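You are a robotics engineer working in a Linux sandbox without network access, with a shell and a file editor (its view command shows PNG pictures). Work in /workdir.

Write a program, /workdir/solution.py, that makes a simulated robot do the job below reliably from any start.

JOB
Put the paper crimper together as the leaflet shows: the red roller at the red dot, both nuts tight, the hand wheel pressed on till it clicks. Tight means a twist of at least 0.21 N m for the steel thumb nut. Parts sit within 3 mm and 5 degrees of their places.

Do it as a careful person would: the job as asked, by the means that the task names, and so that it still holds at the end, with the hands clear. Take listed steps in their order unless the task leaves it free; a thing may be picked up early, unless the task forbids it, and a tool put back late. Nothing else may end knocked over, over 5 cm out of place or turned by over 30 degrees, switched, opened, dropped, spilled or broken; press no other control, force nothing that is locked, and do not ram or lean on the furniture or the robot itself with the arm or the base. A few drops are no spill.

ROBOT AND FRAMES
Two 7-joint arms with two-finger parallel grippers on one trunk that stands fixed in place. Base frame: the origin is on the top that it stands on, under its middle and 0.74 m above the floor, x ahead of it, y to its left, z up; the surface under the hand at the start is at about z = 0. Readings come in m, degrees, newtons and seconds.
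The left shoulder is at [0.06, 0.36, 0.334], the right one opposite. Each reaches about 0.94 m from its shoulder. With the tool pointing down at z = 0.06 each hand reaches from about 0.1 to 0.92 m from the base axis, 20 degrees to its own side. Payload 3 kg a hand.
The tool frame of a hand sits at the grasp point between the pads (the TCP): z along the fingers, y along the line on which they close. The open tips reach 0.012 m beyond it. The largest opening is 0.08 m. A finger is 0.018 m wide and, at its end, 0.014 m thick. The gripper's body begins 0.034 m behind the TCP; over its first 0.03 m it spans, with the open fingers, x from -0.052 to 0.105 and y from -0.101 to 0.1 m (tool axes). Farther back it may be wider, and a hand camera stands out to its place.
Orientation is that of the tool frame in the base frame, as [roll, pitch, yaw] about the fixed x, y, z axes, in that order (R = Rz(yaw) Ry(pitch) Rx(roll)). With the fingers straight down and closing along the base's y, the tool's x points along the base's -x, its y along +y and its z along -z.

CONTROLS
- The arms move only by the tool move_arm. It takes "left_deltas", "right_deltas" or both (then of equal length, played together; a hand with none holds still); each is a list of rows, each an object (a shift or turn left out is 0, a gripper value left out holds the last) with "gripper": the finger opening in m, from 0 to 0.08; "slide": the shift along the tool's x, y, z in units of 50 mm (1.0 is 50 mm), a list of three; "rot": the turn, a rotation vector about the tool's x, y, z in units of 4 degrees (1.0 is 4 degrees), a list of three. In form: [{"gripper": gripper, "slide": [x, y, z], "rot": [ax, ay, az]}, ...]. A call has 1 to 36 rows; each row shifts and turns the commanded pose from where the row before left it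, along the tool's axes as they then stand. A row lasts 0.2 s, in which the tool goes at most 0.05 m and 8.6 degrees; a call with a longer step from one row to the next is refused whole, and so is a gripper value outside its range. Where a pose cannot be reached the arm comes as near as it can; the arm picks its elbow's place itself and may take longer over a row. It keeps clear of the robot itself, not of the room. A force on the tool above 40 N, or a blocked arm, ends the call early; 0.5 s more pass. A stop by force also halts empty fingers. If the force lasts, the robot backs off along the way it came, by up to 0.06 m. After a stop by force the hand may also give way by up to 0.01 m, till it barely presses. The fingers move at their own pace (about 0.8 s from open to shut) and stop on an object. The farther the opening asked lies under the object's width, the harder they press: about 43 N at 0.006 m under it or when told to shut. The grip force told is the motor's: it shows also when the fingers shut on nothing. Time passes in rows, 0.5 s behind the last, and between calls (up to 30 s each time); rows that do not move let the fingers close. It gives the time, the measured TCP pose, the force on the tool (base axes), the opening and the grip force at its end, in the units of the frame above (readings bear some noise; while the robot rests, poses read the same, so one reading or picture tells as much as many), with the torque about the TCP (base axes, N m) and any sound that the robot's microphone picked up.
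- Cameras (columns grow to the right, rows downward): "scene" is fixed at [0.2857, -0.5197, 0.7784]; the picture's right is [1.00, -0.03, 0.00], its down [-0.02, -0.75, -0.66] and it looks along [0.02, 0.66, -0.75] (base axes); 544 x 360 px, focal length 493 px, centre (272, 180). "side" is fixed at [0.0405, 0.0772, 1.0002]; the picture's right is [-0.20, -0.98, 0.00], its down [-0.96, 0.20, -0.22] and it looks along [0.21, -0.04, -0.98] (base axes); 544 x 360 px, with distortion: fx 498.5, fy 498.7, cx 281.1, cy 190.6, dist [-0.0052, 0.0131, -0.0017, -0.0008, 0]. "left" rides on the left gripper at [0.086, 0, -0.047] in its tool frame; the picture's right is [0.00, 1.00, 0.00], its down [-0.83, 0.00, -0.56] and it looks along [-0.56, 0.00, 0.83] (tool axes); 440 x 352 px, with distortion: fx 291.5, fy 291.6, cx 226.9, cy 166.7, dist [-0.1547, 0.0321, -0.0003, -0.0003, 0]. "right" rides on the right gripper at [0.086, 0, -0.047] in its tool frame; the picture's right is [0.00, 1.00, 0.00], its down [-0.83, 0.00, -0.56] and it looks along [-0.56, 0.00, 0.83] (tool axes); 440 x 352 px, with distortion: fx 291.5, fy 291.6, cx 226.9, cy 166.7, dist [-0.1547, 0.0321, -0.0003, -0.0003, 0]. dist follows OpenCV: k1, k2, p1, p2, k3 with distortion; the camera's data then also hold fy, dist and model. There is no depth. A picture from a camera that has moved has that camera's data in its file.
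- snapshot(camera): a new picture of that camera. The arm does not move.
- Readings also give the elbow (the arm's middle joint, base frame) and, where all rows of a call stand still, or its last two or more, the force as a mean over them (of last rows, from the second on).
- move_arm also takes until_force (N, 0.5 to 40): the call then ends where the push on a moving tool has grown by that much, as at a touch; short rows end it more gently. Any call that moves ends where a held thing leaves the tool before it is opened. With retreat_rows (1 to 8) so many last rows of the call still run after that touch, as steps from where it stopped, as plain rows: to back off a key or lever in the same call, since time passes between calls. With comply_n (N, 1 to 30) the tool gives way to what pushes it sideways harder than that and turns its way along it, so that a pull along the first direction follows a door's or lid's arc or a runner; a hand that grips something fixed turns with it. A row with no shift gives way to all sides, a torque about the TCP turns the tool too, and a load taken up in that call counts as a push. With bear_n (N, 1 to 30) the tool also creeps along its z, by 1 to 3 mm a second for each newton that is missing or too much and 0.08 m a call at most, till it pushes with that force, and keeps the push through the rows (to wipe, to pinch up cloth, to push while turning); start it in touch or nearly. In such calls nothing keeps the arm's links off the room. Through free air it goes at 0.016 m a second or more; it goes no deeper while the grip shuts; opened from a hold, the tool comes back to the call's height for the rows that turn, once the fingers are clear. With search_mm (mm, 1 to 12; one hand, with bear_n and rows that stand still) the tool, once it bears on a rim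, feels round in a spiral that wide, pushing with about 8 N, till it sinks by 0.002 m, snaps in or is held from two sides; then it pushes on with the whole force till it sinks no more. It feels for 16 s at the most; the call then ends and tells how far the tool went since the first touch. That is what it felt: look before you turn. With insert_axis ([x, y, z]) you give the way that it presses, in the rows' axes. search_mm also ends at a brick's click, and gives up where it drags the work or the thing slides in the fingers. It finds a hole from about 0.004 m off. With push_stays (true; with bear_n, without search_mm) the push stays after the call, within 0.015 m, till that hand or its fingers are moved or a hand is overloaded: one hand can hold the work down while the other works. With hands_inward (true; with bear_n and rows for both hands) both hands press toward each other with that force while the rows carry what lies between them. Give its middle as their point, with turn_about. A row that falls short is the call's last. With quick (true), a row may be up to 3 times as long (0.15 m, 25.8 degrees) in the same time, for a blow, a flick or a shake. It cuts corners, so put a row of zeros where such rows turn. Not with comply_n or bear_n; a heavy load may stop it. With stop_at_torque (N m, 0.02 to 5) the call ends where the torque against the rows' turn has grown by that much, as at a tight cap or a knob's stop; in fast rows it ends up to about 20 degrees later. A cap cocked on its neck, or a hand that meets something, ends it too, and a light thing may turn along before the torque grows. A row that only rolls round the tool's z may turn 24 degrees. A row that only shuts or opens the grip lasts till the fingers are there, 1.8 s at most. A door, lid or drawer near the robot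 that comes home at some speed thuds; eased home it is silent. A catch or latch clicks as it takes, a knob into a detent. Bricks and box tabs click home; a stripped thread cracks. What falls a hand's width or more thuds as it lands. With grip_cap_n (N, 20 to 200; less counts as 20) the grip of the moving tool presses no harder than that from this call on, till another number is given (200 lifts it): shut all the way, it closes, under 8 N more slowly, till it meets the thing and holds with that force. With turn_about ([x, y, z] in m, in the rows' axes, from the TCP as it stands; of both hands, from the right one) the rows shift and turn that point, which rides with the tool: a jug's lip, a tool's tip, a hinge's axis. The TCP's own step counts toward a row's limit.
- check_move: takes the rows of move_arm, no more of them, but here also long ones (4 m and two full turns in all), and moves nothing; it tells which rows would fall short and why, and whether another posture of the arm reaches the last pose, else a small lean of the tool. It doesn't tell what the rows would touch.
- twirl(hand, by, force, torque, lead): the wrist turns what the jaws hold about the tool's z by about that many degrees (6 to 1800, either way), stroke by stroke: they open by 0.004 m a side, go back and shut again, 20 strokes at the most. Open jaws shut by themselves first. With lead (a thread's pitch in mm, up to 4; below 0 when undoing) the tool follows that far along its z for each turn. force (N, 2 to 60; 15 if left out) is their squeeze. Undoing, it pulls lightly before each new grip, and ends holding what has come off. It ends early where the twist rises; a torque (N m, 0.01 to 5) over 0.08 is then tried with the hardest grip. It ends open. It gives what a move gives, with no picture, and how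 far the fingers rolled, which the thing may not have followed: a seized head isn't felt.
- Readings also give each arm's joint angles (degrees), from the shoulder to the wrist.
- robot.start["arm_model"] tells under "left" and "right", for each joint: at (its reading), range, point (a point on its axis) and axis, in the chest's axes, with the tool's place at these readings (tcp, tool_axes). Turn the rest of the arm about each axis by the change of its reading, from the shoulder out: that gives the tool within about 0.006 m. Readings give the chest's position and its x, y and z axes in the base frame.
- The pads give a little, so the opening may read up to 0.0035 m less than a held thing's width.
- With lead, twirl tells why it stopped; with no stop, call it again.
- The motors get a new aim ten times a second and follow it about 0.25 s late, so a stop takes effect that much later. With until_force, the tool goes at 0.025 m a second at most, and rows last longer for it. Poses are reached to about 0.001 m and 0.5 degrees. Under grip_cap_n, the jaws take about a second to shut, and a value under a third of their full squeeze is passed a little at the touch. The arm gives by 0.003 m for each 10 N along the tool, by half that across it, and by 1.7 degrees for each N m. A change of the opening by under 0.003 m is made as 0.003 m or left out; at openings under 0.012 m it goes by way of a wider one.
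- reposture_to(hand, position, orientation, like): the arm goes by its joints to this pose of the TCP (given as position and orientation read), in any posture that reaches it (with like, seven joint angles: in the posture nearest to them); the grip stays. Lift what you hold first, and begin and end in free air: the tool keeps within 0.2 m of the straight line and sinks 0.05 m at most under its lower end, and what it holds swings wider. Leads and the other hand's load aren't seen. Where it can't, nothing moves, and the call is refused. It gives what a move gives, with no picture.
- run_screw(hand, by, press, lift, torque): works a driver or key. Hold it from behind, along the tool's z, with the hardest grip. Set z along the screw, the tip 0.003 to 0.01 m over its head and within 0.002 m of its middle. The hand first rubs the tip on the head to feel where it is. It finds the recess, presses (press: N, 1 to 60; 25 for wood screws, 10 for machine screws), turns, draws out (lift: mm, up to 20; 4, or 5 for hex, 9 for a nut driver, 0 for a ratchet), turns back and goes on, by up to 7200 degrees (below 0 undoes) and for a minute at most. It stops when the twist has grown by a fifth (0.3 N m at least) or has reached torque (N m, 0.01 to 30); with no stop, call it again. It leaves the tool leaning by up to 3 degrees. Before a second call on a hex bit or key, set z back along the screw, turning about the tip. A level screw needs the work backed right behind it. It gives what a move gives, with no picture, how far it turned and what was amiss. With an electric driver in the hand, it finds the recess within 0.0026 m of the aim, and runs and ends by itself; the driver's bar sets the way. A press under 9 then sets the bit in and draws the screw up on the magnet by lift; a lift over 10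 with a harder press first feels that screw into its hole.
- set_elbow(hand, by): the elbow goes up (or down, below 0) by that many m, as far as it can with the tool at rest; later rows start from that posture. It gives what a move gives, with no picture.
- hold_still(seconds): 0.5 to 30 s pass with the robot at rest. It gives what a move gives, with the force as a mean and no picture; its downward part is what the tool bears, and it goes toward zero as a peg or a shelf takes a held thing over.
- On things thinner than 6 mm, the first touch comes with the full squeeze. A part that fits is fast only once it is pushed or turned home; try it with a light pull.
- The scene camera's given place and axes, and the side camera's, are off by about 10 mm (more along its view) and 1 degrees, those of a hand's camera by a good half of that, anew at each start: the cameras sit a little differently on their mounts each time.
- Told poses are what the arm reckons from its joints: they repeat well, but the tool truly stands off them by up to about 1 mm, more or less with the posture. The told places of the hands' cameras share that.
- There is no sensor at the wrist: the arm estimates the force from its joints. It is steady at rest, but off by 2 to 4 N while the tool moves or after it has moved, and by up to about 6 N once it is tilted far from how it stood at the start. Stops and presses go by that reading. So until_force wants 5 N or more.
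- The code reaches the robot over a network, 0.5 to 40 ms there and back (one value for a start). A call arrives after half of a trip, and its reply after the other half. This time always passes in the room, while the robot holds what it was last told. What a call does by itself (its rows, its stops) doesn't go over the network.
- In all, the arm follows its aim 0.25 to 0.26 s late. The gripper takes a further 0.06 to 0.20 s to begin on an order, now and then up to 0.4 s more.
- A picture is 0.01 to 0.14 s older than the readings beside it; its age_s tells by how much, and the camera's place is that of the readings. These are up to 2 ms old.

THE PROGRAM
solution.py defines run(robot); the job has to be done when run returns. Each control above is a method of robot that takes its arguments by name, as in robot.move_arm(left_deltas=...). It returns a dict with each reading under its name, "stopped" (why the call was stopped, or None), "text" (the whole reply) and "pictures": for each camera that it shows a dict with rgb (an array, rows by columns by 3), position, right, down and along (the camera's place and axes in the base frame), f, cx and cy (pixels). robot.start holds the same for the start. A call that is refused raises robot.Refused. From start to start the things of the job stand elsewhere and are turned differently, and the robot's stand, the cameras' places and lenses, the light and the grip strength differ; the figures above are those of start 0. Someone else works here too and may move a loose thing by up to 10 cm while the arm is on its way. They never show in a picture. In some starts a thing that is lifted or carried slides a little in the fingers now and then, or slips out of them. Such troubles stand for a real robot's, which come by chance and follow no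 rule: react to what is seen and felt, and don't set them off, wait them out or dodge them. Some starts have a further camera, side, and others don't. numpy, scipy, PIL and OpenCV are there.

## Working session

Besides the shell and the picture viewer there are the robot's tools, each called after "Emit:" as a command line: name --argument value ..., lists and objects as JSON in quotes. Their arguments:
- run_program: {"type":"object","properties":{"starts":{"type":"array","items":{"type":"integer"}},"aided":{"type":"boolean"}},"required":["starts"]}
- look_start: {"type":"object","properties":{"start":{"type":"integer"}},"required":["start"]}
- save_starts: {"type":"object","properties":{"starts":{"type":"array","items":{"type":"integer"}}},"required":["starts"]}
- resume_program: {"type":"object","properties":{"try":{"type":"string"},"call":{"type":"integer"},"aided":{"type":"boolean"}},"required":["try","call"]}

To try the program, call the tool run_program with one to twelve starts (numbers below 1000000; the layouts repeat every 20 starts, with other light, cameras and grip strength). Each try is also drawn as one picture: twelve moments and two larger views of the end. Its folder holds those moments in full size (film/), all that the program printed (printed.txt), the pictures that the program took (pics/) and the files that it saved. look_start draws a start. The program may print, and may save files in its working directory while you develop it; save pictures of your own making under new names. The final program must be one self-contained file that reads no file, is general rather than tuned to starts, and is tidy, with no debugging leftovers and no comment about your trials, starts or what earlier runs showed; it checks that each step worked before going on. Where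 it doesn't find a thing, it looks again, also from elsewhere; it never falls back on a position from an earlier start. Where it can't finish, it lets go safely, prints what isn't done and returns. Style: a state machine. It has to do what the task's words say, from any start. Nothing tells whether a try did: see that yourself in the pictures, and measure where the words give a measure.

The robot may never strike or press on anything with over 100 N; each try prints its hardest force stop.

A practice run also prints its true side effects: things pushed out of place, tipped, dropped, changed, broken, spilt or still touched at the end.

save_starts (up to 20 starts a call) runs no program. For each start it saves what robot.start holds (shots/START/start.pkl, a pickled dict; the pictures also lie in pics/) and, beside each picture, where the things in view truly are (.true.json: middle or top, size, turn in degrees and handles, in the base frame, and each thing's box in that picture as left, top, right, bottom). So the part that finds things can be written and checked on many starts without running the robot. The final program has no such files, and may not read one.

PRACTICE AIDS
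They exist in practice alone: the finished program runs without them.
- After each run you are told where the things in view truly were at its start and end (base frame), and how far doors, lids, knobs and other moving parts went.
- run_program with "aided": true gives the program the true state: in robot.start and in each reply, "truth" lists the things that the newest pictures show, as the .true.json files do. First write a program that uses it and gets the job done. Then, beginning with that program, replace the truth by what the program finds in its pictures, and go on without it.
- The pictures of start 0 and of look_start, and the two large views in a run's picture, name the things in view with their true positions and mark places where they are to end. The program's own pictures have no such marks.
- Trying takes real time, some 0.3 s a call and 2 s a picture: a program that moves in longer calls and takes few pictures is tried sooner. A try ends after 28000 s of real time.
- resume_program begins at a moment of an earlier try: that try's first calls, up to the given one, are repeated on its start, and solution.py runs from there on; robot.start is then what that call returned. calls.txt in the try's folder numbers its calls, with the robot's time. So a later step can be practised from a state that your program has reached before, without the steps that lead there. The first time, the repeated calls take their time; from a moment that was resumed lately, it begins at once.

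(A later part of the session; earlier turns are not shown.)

```bash
cd /workdir && ls -la . src && cat build.sh && wc -l src/*
```

```text
.:
total 248
drwxr-xr-x  8 agent agent  4096 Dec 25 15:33 .
drwxr-xr-x 22 root  root   4096 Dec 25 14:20 ..
-rwxr-xr-x  1 agent agent   110 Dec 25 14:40 build.sh
-rw-r--r--  1 agent agent 19344 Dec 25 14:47 cal.pkl
-rw-r--r--  1 agent agent  1781 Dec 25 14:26 cam.py
-rw-r--r--  1 agent agent   667 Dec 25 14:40 data.py
-rw-r--r--  1 agent agent  3327 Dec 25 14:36 dev_collect.py
-rw-r--r--  1 agent agent  2799 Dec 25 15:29 dims.py
-rw-r--r--  1 agent agent   639 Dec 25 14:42 draw.py
-rw-r--r--  1 agent agent  5639 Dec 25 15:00 ex0.py
-rw-r--r--  1 agent agent   997 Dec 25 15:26 ex1.py
-rw-r--r--  1 agent agent 51837 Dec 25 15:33 k.py
-rw-r--r--  1 agent agent  2127 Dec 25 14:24 lib0.py
-rw-r--r--  1 agent agent   899 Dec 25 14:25 mont.py
-rw-r--r--  1 agent agent  1276 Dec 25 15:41 o1
-rw-r--r--  1 agent agent  1551 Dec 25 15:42 o2
drwxr-xr-x  2 agent agent  4096 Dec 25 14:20 pics
drwxr-xr-x 35 agent agent  4096 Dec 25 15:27 runs
drwxr-xr-x 22 agent agent  4096 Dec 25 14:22 shots
-rw-r--r--  1 agent agent   703 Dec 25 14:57 show.py
-rw-r--r--  1 agent agent 51837 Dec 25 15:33 solution.py
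drwxr-xr-x  2 agent agent  4096 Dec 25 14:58 src
drwxr-xr-x  3 agent agent  4096 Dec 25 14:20 start0
-rw-r--r--  1 agent agent   483 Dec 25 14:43 t1.py
-rw-r--r--  1 agent agent  1262 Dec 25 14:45 t2.py
-rw-r--r--  1 agent agent   907 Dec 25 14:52 t3.py
-rw-r--r--  1 agent agent   774 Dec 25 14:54 t4.py
-rw-r--r--  1 agent agent  1650 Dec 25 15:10 t5.py
-rw-r--r--  1 agent agent  1500 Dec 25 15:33 t6.py
-rw-r--r--  1 agent agent  1243 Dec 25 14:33 t_kin.py
-rw-r--r--  1 agent agent   689 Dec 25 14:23 truth.py
drwxr-xr-x  2 agent agent  4096 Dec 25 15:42 v

src:
total 80
drwxr-xr-x 2 agent agent 4096 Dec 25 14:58 .
drwxr-xr-x 8 agent agent 4096 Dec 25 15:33 ..
-rw-r--r-- 1 agent agent 2452 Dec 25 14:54 00_head.py
-rw-r--r-- 1 agent agent  445 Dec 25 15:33 05_dims.py
-rw-r--r-- 1 agent agent 6526 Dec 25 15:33 10_view.py
-rw-r--r-- 1 agent agent 7977 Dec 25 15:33 15_shapes.py
-rw-r--r-- 1 agent agent 6434 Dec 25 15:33 20_fit.py
-rw-r--r-- 1 agent agent 9730 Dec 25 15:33 25_find.py
-rw-r--r-- 1 agent agent 3552 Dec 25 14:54 40_kin.py
-rw-r--r-- 1 agent agent 3560 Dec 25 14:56 45_arm.py
-rw-r--r-- 1 agent agent 4685 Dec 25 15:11 50_room.py
-rw-r--r-- 1 agent agent 4579 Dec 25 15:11 55_plan.py
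-rw-r--r-- 1 agent agent 1897 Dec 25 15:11 60_travel.py
#!/bin/sh
cd /workdir; cat src/*.py > k.py; cp k.py solution.py
for f in "$@"; do cat $f >> solution.py; done
   98 src/00_head.py
   15 src/05_dims.py
  141 src/10_view.py
  170 src/15_shapes.py
  131 src/20_fit.py
  186 src/25_find.py
   67 src/40_kin.py
   72 src/45_arm.py
   91 src/50_room.py
  106 src/55_plan.py
   38 src/60_travel.py
 1115 total
```

```bash
cd /workdir && cat src/00_head.py src/05_dims.py src/10_view.py src/15_shapes.py
```

```text
"""Assembles the paper crimper that the leaflet shows."""

import itertools
import math
from dataclasses import dataclass, field, replace
from functools import cached_property

import cv2
import numpy as np
from scipy import ndimage
from scipy.spatial.distance import cdist
from scipy.spatial.transform import Rotation

MM = 0.001
X, Y, Z = np.eye(3)
DOWN = np.diag([-1.0, 1.0, -1.0])


def unit(v):
    return v / np.maximum(np.linalg.norm(v, axis=-1, keepdims=True), 1e-12)


def turn(rotvec):
    """The rotation matrix of a rotation vector in radians."""
    return cv2.Rodrigues(np.asarray(rotvec, float))[0]


def about(axis, degrees):
    return turn(np.asarray(axis) * math.radians(degrees))


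def rotvec_of(R):
    return Rotation.from_matrix(R).as_rotvec()


def heading(degrees):
    return np.array([math.cos(math.radians(degrees)), math.sin(math.radians(degrees)), 0.0])


def bearing(v):
    return math.degrees(math.atan2(v[1], v[0]))


def wrap(degrees):
    return (degrees + 180.0) % 360.0 - 180.0


def angle_between(a, b):
    return math.degrees(math.acos(np.clip(unit(a) @ unit(b), -1.0, 1.0)))


def swing(a, b):
    """The shortest rotation that takes direction a to direction b."""
    return about(unit(np.cross(a, b)), angle_between(a, b))


def flat(v):
    """The distance in the table's plane."""
    return math.hypot(v[0], v[1])


def tool_axes(yaw, pitch=0.0):
    """Fingers down, the camera looking toward yaw; pitch raises its gaze."""
    return about(Z, yaw) @ about(Y, -pitch) @ DOWN


@dataclass
class Pose:
    p: np.ndarray
    R: np.ndarray

    def __matmul__(self, other):
        return Pose(self.p + self.R @ other.p, self.R @ other.R)

    def inverse(self):
        return Pose(-self.R.T @ self.p, self.R.T)

    def place(self, points):
        return self.p + np.asarray(points) @ self.R.T

    def local(self, points):
        return (np.asarray(points) - self.p) @ self.R

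    def shifted(self, by):
        return Pose(self.p + by, self.R)

    def toward(self, other, share):
        spin = rotvec_of(self.R.T @ other.R)
        return Pose(self.p + share * (other.p - self.p), self.R @ turn(share * spin))

    def apart(self, other):
        """The distance and the angle in degrees to another pose."""
        spin = rotvec_of(self.R.T @ other.R)
        return np.linalg.norm(other.p - self.p), math.degrees(np.linalg.norm(spin))

    @property
    def axis(self):
        return self.R[:, 2]


# ---------------------------------------------------------------- the bench

AREA = ((0.09, 0.66), (-0.30, 0.50))
FAINT = 0.025
MOUNT_DOUBT = np.array([5 * MM, 5 * MM, 8 * MM, 0.015, 0.015, 0.015])
ROBOT_GAP = 20 * MM
SWIVELS = (0, 15, -15, 30, -30, 50, -50)
STRETCHED = 38
PARKING = {"left": ((0.36, 0.33, 0.62), -90, 15), "right": ((0.34, -0.42, 0.55), 0, 0)}
TRAVEL_LEVEL = 0.175
NO_LOAD = np.zeros((0, 3))
BELIEF = 0.25
LEAFLET_LEAN = 36


# ---------------------------------------------------------------- pictures

def finger_boxes(opening):
    """The two fingers as boxes (low corner, high corner) in the tool frame."""
    half = opening / 2
    boxes = []
    for side in (1, -1):
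        for inner, outer, wide, near, far in ((0.0, 0.015, 0.009, 0.012, -0.008),
                                              (0.004, 0.022, 0.010, -0.008, -0.018),
                                              (0.009, 0.028, 0.011, -0.018, -0.034)):
            ys = sorted((side * (half + inner), side * (half + outer)))
            boxes.append(((-wide, ys[0], far), (wide, ys[1], near)))
    return np.array(boxes)


def box_corners(box):
    return np.array(list(itertools.product(*zip(*box))))


def sample(image, uv):
    """The picture's values at the places uv, whatever the shape of that array."""
    if not uv.size:
        return np.zeros(uv.shape[:-1] + image.shape[2:])
    places = uv.reshape(-1, uv.shape[-2], 2).astype(np.float32)
    values = cv2.remap(image, places, None, cv2.INTER_LINEAR, borderMode=cv2.BORDER_CONSTANT)
    return values.reshape(uv.shape[:-1] + image.shape[2:])


def ramp(values, low, high):
    return np.clip((values - low) / (high - low), 0.0, 1.0)


class Mount:
    """What is learnt about a hand camera: how it truly sits, and how it sees grey."""

    def __init__(self):
        self.error = np.zeros(6)
        self.grey = None

    @property
    def pose(self):
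        return Pose(self.error[:3], turn(self.error[3:]))


class View:
    """A picture of a hand camera, with the pose of that hand."""

    def __init__(self, picture, mount, tool, opening):
        axes = np.array([picture["right"], picture["down"], picture["along"]], float).T
        self.told = Pose(np.array(picture["position"], float), Rotation.from_matrix(axes).as_matrix())
        self.mount, self.tool = mount, tool
        self.focal = np.array([picture["f"], picture.get("fy", picture["f"])], float)
        self.centre = np.array([picture["cx"], picture["cy"]], float)
        self.lens = np.array(picture.get("dist", np.zeros(5)), float)
        self.rgb = np.asarray(picture["rgb"], np.float32)
        self.opening = opening
        self.cues = {}

    @property
    def eye(self):
        return self.told @ self.mount.pose

    def project(self, points):
        q = self.eye.local(points)
        x, y = (np.clip(q[..., i] / np.maximum(q[..., 2], 1e-3), -1.3, 1.3) for i in (0, 1))
        k1, k2, p1, p2, k3 = self.lens
        r = x * x + y * y
        radial = 1 + r * (k1 + r * (k2 + r * k3))
        bent = np.stack([x * radial + 2 * p1 * x * y + p2 * (r + 2 * x * x),
                         y * radial + p1 * (r + 2 * y * y) + 2 * p2 * x * y], -1)
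        return self.centre + self.focal * bent

    def slopes(self, points):
        """The points' places in the picture, and how these move per metre along x, y and z."""
        uv = self.project(points[:, None] + 1e-4 * np.eye(4, 3, -1))
        return uv[:, 0], (uv[:, 1:] - uv[:, :1]) / 1e-4

    @cached_property
    def open(self):
        """1 where the picture shows the room, 0 on the fingers and at the border."""
        mask = np.zeros(self.rgb.shape[:2], np.uint8)
        mask[3:-3, 3:-3] = 1
        grow = np.array([[-1.0], [1.0]]) * (0.7 * MM if self.mount.error.any() else 6 * MM)
        for box in finger_boxes(self.opening):
            outline = cv2.convexHull(self.project(self.tool.place(box_corners(box + grow))).astype(np.int32))
            cv2.fillConvexPoly(mask, outline, 0)
        return mask.astype(np.float32)

    def open_without(self, things, grow=2):
        """As open, and 0 on the things too, with a border of that many pixels."""
        mask = self.open.copy()
        for thing in things:
            for part in thing.shape.body:
                points = thing.pose.place(part)
                if len(part) == 8 and thing.shape.size > 0.2:
                    points = thing.skin[::7]
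                points = points[self.eye.local(points)[:, 2] > 0.02]
                if len(points) > 2:
                    outline = cv2.convexHull(self.project(points).round().astype(np.int32))
                    cv2.fillConvexPoly(mask, outline, 0)
                    cv2.polylines(mask, [outline], True, 0, 2 * grow)
        return mask

    def shows(self, points):
        return sample(self.open, self.project(points)) > 0.9

    def table_colour(self):
        """The median colour of the work area, most of which is bare table."""
        places = np.array(list(itertools.product(np.arange(*AREA[0], 0.01), np.arange(*AREA[1], 0.01), [0.0])))
        return np.median(sample(self.rgb, self.project(places))[self.shows(places)], axis=0)

    @cached_property
    def image(self):
        """The picture, scaled so that the table is about 1 in all three colours."""
        return cv2.GaussianBlur(self.rgb, (0, 0), 0.6) / self.mount.grey.astype(np.float32)

    @cached_property
    def grain(self):
        """Per pixel: the edge's doubled direction as a vector, of length near 1 at a clear edge."""
        dx, dy = (cv2.Scharr(self.image, cv2.CV_32F, i, 1 - i) / 32 for i in (1, 0))
        xx, yy, xy = (dx * dx).mean(2), (dy * dy).mean(2), (dx * dy).mean(2)
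        return np.dstack([xx - yy, 2 * xy]) / (xx + yy + FAINT ** 2)[..., None]

    def cue(self, name):
        """A map from 0 to 1 of how much each pixel looks like the named material."""
        if name not in self.cues:
            r, g, b = cv2.split(self.image + np.float32(0.03))
            warmth, yellowness = (r - b) / r, (g - b) / np.maximum(r - b, 0.05)
            self.cues[name] = {
                "green": lambda: ramp((g - r) / g, 0.06, 0.16) * ramp((g - b) / g, 0.0, 0.06),
                "red": lambda: ramp((r - g) / r, 0.2, 0.4) * ramp(yellowness, 0.3, 0.15),
                "wood": lambda: ramp(warmth, 0.2, 0.35) * ramp(yellowness, 0.25, 0.35) * ramp(yellowness, 0.66, 0.58),
                "brass": lambda: ramp(warmth, 0.2, 0.45) * ramp(yellowness, 0.57, 0.65),
                "dark": lambda: ramp(cv2.max(r, g), 0.8, 0.55),
                "busy": lambda: ramp(cv2.GaussianBlur(np.linalg.norm(self.grain, axis=2), (0, 0), 4.0), 0.15, 0.4),
                "pale": lambda: (ramp(cv2.GaussianBlur(np.linalg.norm(self.grain, axis=2), (0, 0), 2.0), 0.1, 0.6)
                                 * ramp((np.maximum(r, g) - np.minimum(r, b)) / g, 0.35, 0.2) * ramp(g, 0.4, 0.6)),
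            }[name]().astype(np.float32)
        return self.cues[name]


# ---------------------------------------------------------------- the parts

def circle(x, y, z, radius, step=1.6 * MM):
    """Points on a level circle and their tangents."""
    angles = np.linspace(0, 2 * np.pi, max(16, round(2 * np.pi * radius / step)), endpoint=False)
    cos, sin, zero = np.cos(angles), np.sin(angles), np.zeros_like(angles)
    return np.stack([x + radius * cos, y + radius * sin, z + zero], 1), np.stack([-sin, cos, zero], 1)


def segment(a, b, step=4 * MM):
    """Points along a straight edge and their tangents."""
    a, b = np.array(a, float), np.array(b, float)
    count = max(2, round(np.linalg.norm(b - a) / step))
    shares = (np.arange(count)[:, None] + 0.5) / count
    return a + shares * (b - a), np.tile(unit(b - a), (count, 1))


def rim(half_x, half_y, z, corner):
    """The four straight sides of a level rectangle with rounded corners."""
    return ([segment((corner - half_x, y, z), (half_x - corner, y, z)) for y in (-half_y, half_y)]
            + [segment((x, corner - half_y, z), (x, half_y - corner, z)) for x in (-half_x, half_x)])


@dataclass(eq=False)
class Shape:
    """A rigid thing as upright cylinders (x, y, bottom, top, radius), boxes and visible edges."""

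    name: str
    cue: str
    rounds: np.ndarray
    boxes: np.ndarray
    lines: list
    tilts: tuple = (0,)
    is_round: bool = False

    @cached_property
    def edges(self):
        return tuple(np.vstack(column) for column in zip(*self.lines))

    @cached_property
    def skin(self):
        """Points all over the surface, closer together than a finger is thick."""
        points = []
        for x, y, bottom, top, radius in self.rounds:
            heights = np.linspace(bottom, top, math.ceil((top - bottom) / (4 * MM)) + 1)
            points += [circle(x, y, z, radius, 4 * MM)[0] for z in heights]
            points += [circle(x, y, z, r, 5 * MM)[0] for z in (bottom, top)
                       for r in np.arange(radius - 5 * MM, 0, -5 * MM)]
        for low, high in self.boxes:
            step = 10 * MM if (high - low).max() > 0.3 else 5 * MM
            ticks = [np.linspace(a, b, math.ceil((b - a) / step) + 1) for a, b in zip(low, high)]
            grid = np.stack(np.meshgrid(*ticks), -1).reshape(-1, 3)
            points.append(grid[((grid == low) | (grid == high)).any(1)])
        return np.vstack(points)

    @cached_property
    def size(self):
        return np.linalg.norm(self.skin, axis=1).max()

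    @cached_property
    def half(self):
        return self.skin[:, 2].max()

    @cached_property
    def radius(self):
        return self.rounds[:, 4].max()

    @cached_property
    def body(self):
        """The outer corners of the cylinders and boxes, each part by itself."""
        return ([np.vstack([circle(x, y, z, radius, 1.0)[0] for z in (bottom, top)])
                 for x, y, bottom, top, radius in self.rounds] + [box_corners(box) for box in self.boxes])

    def outline(self, eye):
        """The edges as seen from eye, with the contour lines of the cylinders."""
        lines = [self.edges]
        for x, y, bottom, top, radius in self.rounds:
            away = math.hypot(eye[0] - x, eye[1] - y)
            if away > 1.5 * radius:
                for side in (1, -1):
                    angle = math.atan2(eye[1] - y, eye[0] - x) + side * math.acos(radius / away)
                    foot = (x + radius * math.cos(angle), y + radius * math.sin(angle))
                    lines.append(segment((*foot, bottom), (*foot, top), 2 * MM))
        return tuple(np.vstack(column) for column in zip(*lines))

    def holds(self, points):
        """Which of the points lie inside this shape."""
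        inside = ((points[:, None] > self.boxes[:, 0]) & (points[:, None] < self.boxes[:, 1])).all(2).any(1)
        for x, y, bottom, top, radius in self.rounds:
            inside |= (np.hypot(points[:, 0] - x, points[:, 1] - y) < radius) & (bottom < points[:, 2]) & (points[:, 2] < top)
        return inside

    def hides(self, points, eye, grow):
        """Which of the points lie behind this shape, seen from eye."""
        ray = eye - points
        ray[np.abs(ray) < 1e-9] = 1e-9
        hidden = np.zeros(len(points), bool)
        for x, y, bottom, top, radius in self.rounds:
            u, v = points[:, 0] - x, points[:, 1] - y
            a = ray[:, 0] ** 2 + ray[:, 1] ** 2
            middle = -(u * ray[:, 0] + v * ray[:, 1]) / a
            spread = np.sqrt(np.maximum(middle ** 2 - (u * u + v * v - (radius + grow) ** 2) / a, 0))
            ends = np.sort((np.array([[bottom - grow], [top + grow]]) - points[:, 2]) / ray[:, 2], 0)
            hidden |= np.maximum(np.maximum(ends[0], middle - spread), 0) < np.minimum(ends[1], middle + spread)
        for low, high in self.boxes:
            a, b = (low - grow - points) / ray, (high + grow - points) / ray
            hidden |= np.maximum(np.minimum(a, b).max(1), 0) < np.maximum(a, b).min(1)
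        return hidden


def lathe(name, cue, steps, bores=(0, 0), tilts=(0,)):
    """A round part from its steps (length, radius) in mm, from the foot up, about its middle."""
    levels = np.cumsum([0] + [length for length, _ in steps]) * MM
    levels -= levels[-1] / 2
    rounds = np.array([(0, 0, levels[i], levels[i + 1], radius * MM) for i, (_, radius) in enumerate(steps)])
    lines = [circle(0, 0, z, radius) for _, _, bottom, top, radius in rounds for z in (bottom, top)]
    lines += [circle(0, 0, z, bore * MM) for z, bore in zip(levels[[0, -1]], bores) if bore]
    return Shape(name, cue, rounds, np.zeros((0, 2, 3)), lines, tilts, is_round=True)


def slab(name, cue, size, corner, marks, rounds=(), boxes=()):
    """A flat part from its size, the circles (x, y, radius) on its top and what is added, in mm."""
    half = np.array(size) * MM / 2
    lines = rim(half[0], half[1], half[2], corner * MM) + rim(half[0], half[1], -half[2], corner * MM)
    lines += [circle(x * MM, y * MM, half[2], radius * MM) for x, y, radius in marks]
    return Shape(name, cue, np.array(rounds).reshape(-1, 5) * MM,
                 np.array([(-half, half), *np.array(boxes).reshape(-1, 2, 3) * MM]), lines)


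# The base's x runs from the red roller's hole to the other one.
BASE = slab("base", "green", (168, 64, 18), 4, [(-15.5, 0, 7.1), (15.5, 0, 7.1), (-15.5, 22, 5)],
            rounds=[(x, 0, 9, 115, 4) for x in (-66, 66)], boxes=[((-106, -11, -9), (106, 11, -5))])
PLATE = slab("plate", "green", (164, 40, 10), 9, [(-66, 0, 4.9), (-15.5, 0, 7.1), (15.5, 0, 7.1), (66, 0, 4.9)])
BLOCK = slab("parts block", "wood", (110, 110, 26), 5, [(-31, -31, 7), (31, -31, 7), (-31, 31, 5)])
LEAFLET = slab("leaflet", "paper", (328, 420, 2), 0, [])
BUSH = lathe("bush", "brass", [(7, 5.9), (9, 10.4)], (4.4, 4.4), (0, 180, 90, 57))
NUT = lathe("nut", "pale", [(7.5, 8.2), (10.5, 13.7)], (4.5, 4.5), (0, 180, 90, 54))
BRASS_NUT = replace(NUT, name="brass nut", cue="brass", tilts=(0,))
WHEEL = lathe("hand wheel", "dark", [(15, 11), (12, 25)], (4.2, 0), (0, 180, 47))
SLEEVE = lathe("sleeve", "dark", [(80, 8.8)], (4.5, 4.5), (0, 90))
DRIVE = lathe("red roller", "red", [(20, 4), (70, 15), (34, 4)], tilts=(0, 90, 180))
IDLER = lathe("idle roller", "pale", [(20, 4), (70, 15), (20, 4)], tilts=(0, 90))


@dataclass(eq=False)
class Thing:
    shape: Shape
    pose: Pose
    fixed: bool = False
    score: float = 0.0

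    @property
    def skin(self):
        return self.pose.place(self.shape.skin)

    @property
    def tilt(self):
        return angle_between(self.pose.axis, Z)

    def end(self, side):
        """The middle of its top (1) or of its foot (-1)."""
        return self.pose.p + side * self.shape.half * self.pose.axis


def resting(shape, place, floor, tilt=0.0, yaw=0.0):
    """The shape lying on a floor with its middle over place and its top leaning toward yaw."""
    R = about(Z, yaw) @ about(Y, tilt)
    return Thing(shape, Pose(np.array([place[0], place[1], floor - (shape.skin @ R[2]).min()]), R))
```

```bash
cd /workdir && cat src/20_fit.py src/25_find.py
```

```text
# ---------------------------------------------------------------- fitting shapes to pictures

def freedom(shifts=(), spins=()):
    """The ways in which a fit may move a thing, as columns scaled to the doubt in each.

    Shifts are vectors in m, spins are vectors in degrees.
    """
    return np.array([np.r_[shift, 0, 0, 0] for shift in shifts]
                    + [np.r_[0, 0, 0, np.radians(spin)] for spin in spins]).reshape(-1, 6).T


def on_floor(thing, doubt=5 * MM):
    """A thing at rest can slide, and turn about the vertical."""
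    return freedom([X * doubt, Y * doubt], [Z * 10])


def behind(points, view, others, thing):
    """Which of the thing's points the other things hide in a picture."""
    eye = view.eye.p
    hidden = np.zeros(len(points), bool)
    others = [other for other in others if other is not thing]
    offsets = np.array([other.pose.p for other in others]).reshape(-1, 3) - eye
    sight = thing.pose.p - eye
    gaps = np.linalg.norm(offsets - np.clip(offsets @ sight / (sight @ sight), 0, 1)[:, None] * sight, axis=1)
    for other, gap in zip(others, gaps):
        if gap < other.shape.size + thing.shape.size:
            hidden |= other.shape.hides(other.pose.local(points), other.pose.local(eye), -0.5 * MM)
    return hidden


def visible_edges(thing, view, others):
    """The thing's edges in a picture: points, pixels, normals, and pixels per metre along x, y, z."""
    own_eye = thing.pose.local(view.eye.p)
    points, tangents = thing.shape.outline(own_eye)
    keep = ~thing.shape.hides(points, own_eye, -0.25 * MM)
    points, tangents = thing.pose.place(points[keep]), tangents[keep] @ thing.pose.R.T
    uv, slopes = view.slopes(points)
    keep = (sample(view.open, uv) > 0.9) & ~behind(points, view, others, thing)
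    along = unit(np.einsum("ni,nij->nj", tangents[keep], slopes[keep]))
    return points[keep], uv[keep], along[:, ::-1] * [1, -1], slopes[keep]


def alignment(view, uv, normals):
    """From -1 to 1: whether the picture has an edge across these normals at these pixels."""
    doubled = np.stack([normals[:, 0] ** 2 - normals[:, 1] ** 2, 2 * normals[:, 0] * normals[:, 1]], 1)
    return (sample(view.grain, uv) * doubled).sum(-1)


def nearest_edges(view, uv, normals, reach):
    """How many pixels along each normal the picture's edge lies, and how far to trust it."""
    steps = np.arange(-math.ceil(3 * reach) - 2, math.ceil(3 * reach) + 3) / 2
    profile = sample(view.image, uv[:, None] + steps[:, None] * normals[:, None])
    rise = np.sqrt(((profile[:, 2:] - profile[:, :-2]) ** 2).mean(2))
    before, here, after = rise[:, :-2], rise[:, 1:-1], rise[:, 2:]
    appeal = (here >= before) * (here > after) * np.sqrt(here) * np.exp(-0.5 * (steps[2:-2] / reach) ** 2)
    best = np.arange(len(uv)), appeal.argmax(1)
    bend = np.maximum(2 * here[best] - before[best] - after[best], 1e-6)
    offsets = steps[2:-2][best[1]] + np.clip((after[best] - before[best]) / bend, -1, 1) / 4
    trust = np.maximum(alignment(view, uv + offsets[:, None] * normals, normals), 0) * (appeal[best] > 0)
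    return offsets, trust


def shifted_edges(view, uv, normals, reach):
    """As nearest_edges, but all edges are shifted together, which holds over many pixels."""
    shifts = np.mgrid[-reach:reach + 1, -reach:reach + 1].reshape(2, -1).T
    match = alignment(view, uv + shifts[:, None], normals)
    best = (match.mean(1) - 0.03 * (shifts ** 2).sum(1) / reach ** 2).argmax()
    return normals @ shifts[best], np.maximum(match[best], 0)


def fit(things, ways, views, others=(), reaches=(3, 2, 1.5, 1, 1), mount=None):
    """Moves the things, each in its ways, till their edges match the pictures; with them a mount."""
    ends = np.cumsum([0] + [way.shape[1] for way in ways] + [6 if mount else 0])
    moved = np.zeros(ends[-1])
    if mount:
        moved[-6:] = mount.error / MOUNT_DOUBT
    for reach in reaches:
        normal, pull = np.eye(len(moved)), -moved.copy()
        for (i, thing), view in itertools.product(enumerate(things), views):
            points, uv, normals, slopes = visible_edges(thing, view, others)
            if len(points) < 6:
                continue
            offsets, trust = (shifted_edges if reach > 3 else nearest_edges)(view, uv, normals, reach)
            rate = np.einsum("nij,nj->ni", slopes, normals)
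            J = np.zeros((len(points), len(moved)))
            J[:, ends[i]:ends[i + 1]] = np.hstack([rate, np.cross(points - thing.pose.p, rate)]) @ ways[i]
            if view.mount is mount:
                eye = view.eye
                J[:, -6:] = -np.hstack([rate @ eye.R, np.cross(points - eye.p, rate) @ eye.R]) * MOUNT_DOUBT
            weight = trust / (1 + (offsets / (0.7 * reach)) ** 2)
            normal += J.T @ (J * weight[:, None])
            pull += J.T @ (weight * offsets)
        step = np.linalg.solve(normal, pull)
        moved += step
        for i, thing in enumerate(things):
            change = ways[i] @ step[ends[i]:ends[i + 1]]
            thing.pose = Pose(thing.pose.p + change[:3], turn(change[3:]) @ thing.pose.R)
        if mount:
            mount.error = moved[-6:] * MOUNT_DOUBT


def agreement(thing, views, others=()):
    """From 0 to 1: the share of the thing's visible edges that the pictures bear out."""
    total, count = 0.0, 10
    for view in views:
        _, uv, normals, _ = visible_edges(thing, view, others)
        if len(uv):
            offsets, trust = nearest_edges(view, uv, normals, 1.0)
            total += (trust * np.exp(-0.5 * (offsets / 0.8) ** 2)).sum()
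            count += len(uv)
    return total / count


def best_shift(thing, shifts, views, others=()):
    """The shift among those given at which the edges match best, and how well they do."""
    total, count = np.zeros(len(shifts)), 10
    for view in views:
        _, uv, normals, slopes = visible_edges(thing, view, others)
        if len(uv):
            total += alignment(view, uv + np.einsum("mi,nij->mnj", shifts, slopes), normals).sum(1)
            count += len(uv)
    return shifts[total.argmax()], total.max() / count


def lattice(*spans):
    """All sums of steps along some directions; each span is (direction, reach, step)."""
    lines = [np.arange(-round(reach / step), round(reach / step) + 1)[:, None] * step * direction
             for direction, reach, step in spans]
    return np.array([sum(parts) for parts in itertools.product(*lines)])


# ---------------------------------------------------------------- finding things

CELL = 2.5 * MM
GRID = np.stack(np.meshgrid(np.arange(*AREA[0], CELL), np.arange(*AREA[1], CELL), [0.0], indexing="ij"), -1)[:, :, 0]
FLOORS = {BUSH: (0, 10, 18, 26), NUT: (0, 10, 18, 26), WHEEL: (0, 10, 18), SLEEVE: (0, 18, 26),
          DRIVE: (0, 4, 6.5), IDLER: (0, 4, 6.5), BRASS_NUT: (0,)}


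def consensus(views, cue, heights, known=(), grid=GRID):
    """Maps of the bench, one for each height: how much the pictures agree on that material there."""
    total, seen = np.zeros((2, len(heights), *grid.shape[:2]), np.float32)
    for view in views:
        shown = view.open_without(known)
        layers = np.dstack([shown * view.cue(cue), shown])
        for i, height in enumerate(heights):
            votes = sample(layers, view.project(grid + height * Z))
            total[i] += votes[..., 0]
            seen[i] += votes[..., 1]
    return total / (seen + 0.5)


def rectangles(material, half, count):
    """The best rectangular patches of a map that have these half sides: (match, place, yaw)."""
    material = material.copy()
    reach = math.ceil((np.linalg.norm(half) + 12 * MM) / CELL)
    offsets = np.stack(np.mgrid[-reach:reach + 1, -reach:reach + 1], -1) * CELL
    for _ in range(count):
        best = (-1.0,)
        for yaw in range(0, 180, 4):
            beyond = (np.abs(offsets @ about(Z, yaw)[:2, :2]) - half).max(-1)
            inside, around = beyond < 0, (beyond > 3 * MM) & (beyond < 12 * MM)
            match = cv2.filter2D(material, -1, inside / inside.sum() - 0.7 * around / around.sum(),
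                                 borderType=cv2.BORDER_CONSTANT)
            best = max(best, (match.max(), np.unravel_index(match.argmax(), match.shape), yaw))
        match, cell, yaw = best
        if match < 0.2:
            return
        yield match, GRID[cell], yaw
        material[(np.abs((GRID - GRID[cell]) @ about(Z, yaw))[..., :2] < half + 5 * MM).all(-1)] = 0


def guess_slabs(views, shape, known=(), count=1):
    """First guesses of a flat shape's pose on the table."""
    material = consensus(views, shape.cue, [2 * shape.boxes[0, 1, 2]], known)[0]
    return [resting(shape, place, 0.0, yaw=yaw) for _, place, yaw in rectangles(material, shape.boxes[0, 1, :2], count)]


def peaks(material, width, count):
    """The places of a map's highest hills of about that width."""
    smooth = cv2.GaussianBlur(material, (0, 0), 0.25 * width / CELL)
    tops = np.argwhere((smooth == ndimage.maximum_filter(smooth, round(width / CELL))) & (smooth > 0.25))
    return [GRID[tuple(cell)] for cell in sorted(tops, key=lambda cell: -smooth[tuple(cell)])[:count]]


def guess_rounds(views, shape, known, count):
    """First guesses of a round shape's pose: for each likely place, the ways it may lie there."""
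    alike = [thing for thing in known if shape.cue in (thing.shape.cue, "pale") and thing.shape not in (BASE, PLATE, BLOCK)
             or thing.shape is LEAFLET]
    if shape.half < 0.03:
        heights = np.array(FLOORS[shape]) * MM + 1.6 * shape.half
        places = peaks(consensus(views, shape.cue, heights, alike).max(0), 2 * shape.radius, count)
        return [[resting(shape, place, 0.0, tilt, yaw) for tilt in shape.tilts
                 for yaw in (range(0, 360, 20) if tilt % 180 else [0])] for place in places]
    maps = consensus(views, shape.cue, [shape.radius, 0.04, 0.06, 0.08], alike)
    guesses = [[resting(shape, place, 0.0, tilt) for tilt in shape.tilts if tilt != 90]
               for place in peaks(maps[1:].mean(0), 2 * shape.radius, count)]
    bottom, top = shape.rounds[shape.rounds[:, 4].argmax(), 2:4]
    for _, place, yaw in rectangles(maps[0], np.array([(top - bottom) / 2, shape.radius]), count // 2):
        guesses.append([resting(shape, place - (top + bottom) / 2 * heading(way), 0.0, 90, way)
                        for way in yaw + np.array([-4, 0, 4, 176, 180, 184])])
    return guesses


def best_views(thing, views, others, count):
    """The pictures that show most of the thing, and largest."""
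    views = [view for view in views if view.shows(thing.skin[::9]).any()]
    worth = [len(visible_edges(thing, view, others)[0]) / np.linalg.norm(view.eye.p - thing.pose.p) for view in views]
    return [views[i] for i in np.argsort(worth)[::-1][:count] if worth[i] > 0]


def colouring(thing, views, others):
    """From 0 to 1: how much of the thing's thickest part has the colour of its material."""
    x, y, bottom, top, radius = thing.shape.rounds[thing.shape.rounds[:, 4].argmax()]
    heights = np.linspace(bottom, top, 7)[1:-1]
    points = thing.pose.place(np.vstack([circle(x, y, z, 0.75 * radius, 1.0)[0] for z in heights]))
    votes = [[0.0]]
    for view in views:
        keep = view.shows(points) & ~behind(points, view, others, thing)
        votes.append(sample(view.cue(thing.shape.cue), view.project(points))[keep])
    return np.concatenate(votes).mean()


def overlaps(thing, others):
    """Whether a good part of the thing would lie inside another."""
    points = thing.pose.p + 0.8 * (thing.skin[::3] - thing.pose.p)
    return any(other.shape.holds(other.pose.local(points)).mean() > 0.15 for other in others if other is not thing)


def settle(guesses, views, known):
    """Fits the guesses for one place to the pictures and gives the best, with its score."""
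    views = best_views(guesses[0], views, known, 6)
    if not views:
        return None
    shape = guesses[0].shape
    sideways = lattice((X, 7.5 * MM, 1.5 * MM), (Y, 7.5 * MM, 1.5 * MM))
    shifts = np.vstack([sideways + floor * MM * Z for floor in FLOORS[shape]])
    tried = []
    for guess in guesses:
        shift, match = best_shift(guess, shifts, views, known)
        tried.append((match, Thing(shape, guess.pose.shifted(shift))))
    tried.sort(key=lambda pair: -pair[0])
    finalists = list({round(thing.tilt): thing for _, thing in tried[::-1]}.values()) + [thing for _, thing in tried[1:3]]
    for thing in finalists:
        fit([thing], [on_floor(thing)], views, known, (2, 1.5, 1, 1))
        thing.score = agreement(thing, views, known) * min(1.0, 2 * colouring(thing, views, known))
    return max(finalists, key=lambda thing: thing.score)


def find_rounds(views, shape, known, count):
    """Up to count things of a round shape besides those known, best first."""
    rivals = [BRASS_NUT] if shape is BUSH else []
    candidates = []
    for guesses in guess_rounds(views, shape, known, count + 5):
        things = [settle(guesses, views, known)] + [settle([resting(rival, guesses[0].pose.p, 0.0)], views, known)
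                                                    for rival in rivals]
        candidates += [thing for thing in things if thing]
    found = []
    for thing in sorted(candidates, key=lambda thing: -thing.score):
        if thing.score > BELIEF and not overlaps(thing, known + found):
            found.append(thing)
    return [thing for thing in found if thing.shape is shape][:count]


def line_match(views, points, direction, known=()):
    """How well the pictures show an edge along direction, for each row of points."""
    total, seen = np.zeros((2, *points.shape[:-2]))
    for view in views:
        uv = view.project(points)
        along = unit(view.project(points + MM * direction) - uv)
        grain = sample(view.grain, uv)
        shown = sample(view.open_without(known), uv) * (view.eye.local(points)[..., 2] > 0.05)
        total += (shown * (grain[..., 0] * (along[..., 1] ** 2 - along[..., 0] ** 2)
                           - 2 * grain[..., 1] * along[..., 0] * along[..., 1])).sum(-1)
        seen += shown.sum(-1)
    return total / (seen + 0.3 * points.shape[-2])


def first_hill(values):
    """The index of the first hill that is nearly as high as the highest."""
    first = np.argmax(values > 0.6 * values.max())
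    return first + np.argmax(values[first:first + 4])


def find_leaflet(views, base, known):
    """The easel behind the base, by its foot line and its two side edges."""
    starts = base.pose.p * (1, 1, 0) + np.arange(0.07, 0.3, MM)[:, None] * X
    yaws = np.arange(-8.0, 8.1, 0.5)
    along = np.array([heading(90 + yaw) for yaw in yaws])[:, None, None]
    match = line_match(views, starts[:, None] + np.linspace(-0.14, 0.14, 30)[:, None] * along, along, known)
    step = first_hill(match.max(0))
    R = about(Z, yaws[match[:, step].argmax()]) @ about(Y, LEAFLET_LEAN - 90)
    length, width = 2 * LEAFLET.boxes[0, 1, :2]
    feet = starts[step] + np.arange(-width, width, MM)[:, None] * R[:, 1]
    sides = line_match(views, feet[:, None] + np.linspace(0.0, 0.15, 25)[:, None] * R[:, 0], R[:, 0], known)
    apart = round(width / MM)
    sides = ndimage.maximum_filter1d(sides, 5)
    middle = feet[(sides[apart:] + sides[:-apart]).argmax() + apart // 2]
    return Thing(LEAFLET, Pose(middle + length / 2 * R[:, 0], R), score=match[:, step].max())


def find_wall(views, known):
    """The y of the foot of the wall on the left, as far out as the table can be seen."""
    ys = np.arange(AREA[1][1] - 0.03, AREA[1][1] + 0.2, MM)
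    match = line_match(views, ys[:, None, None] * Y + np.linspace(0.2, 0.6, 40)[:, None] * X, X, known)
    return ys[first_hill(match)], match.max()


def find_clutter(views, known):
    """Points of whatever else stands on the bench: all pictures show something unknown there."""
    grid = GRID[::3, ::3]
    heights = np.arange(0.015, 0.14, 0.015)
    busy = consensus(views, "busy", heights, known, grid) > 0.6
    solid = ndimage.binary_opening(np.logical_and.accumulate(busy), np.ones((1, 2, 2)))
    return np.vstack([grid[layer] + (height + rise) * Z for layer, height in zip(solid, heights) for rise in (0, 0.012)])
```

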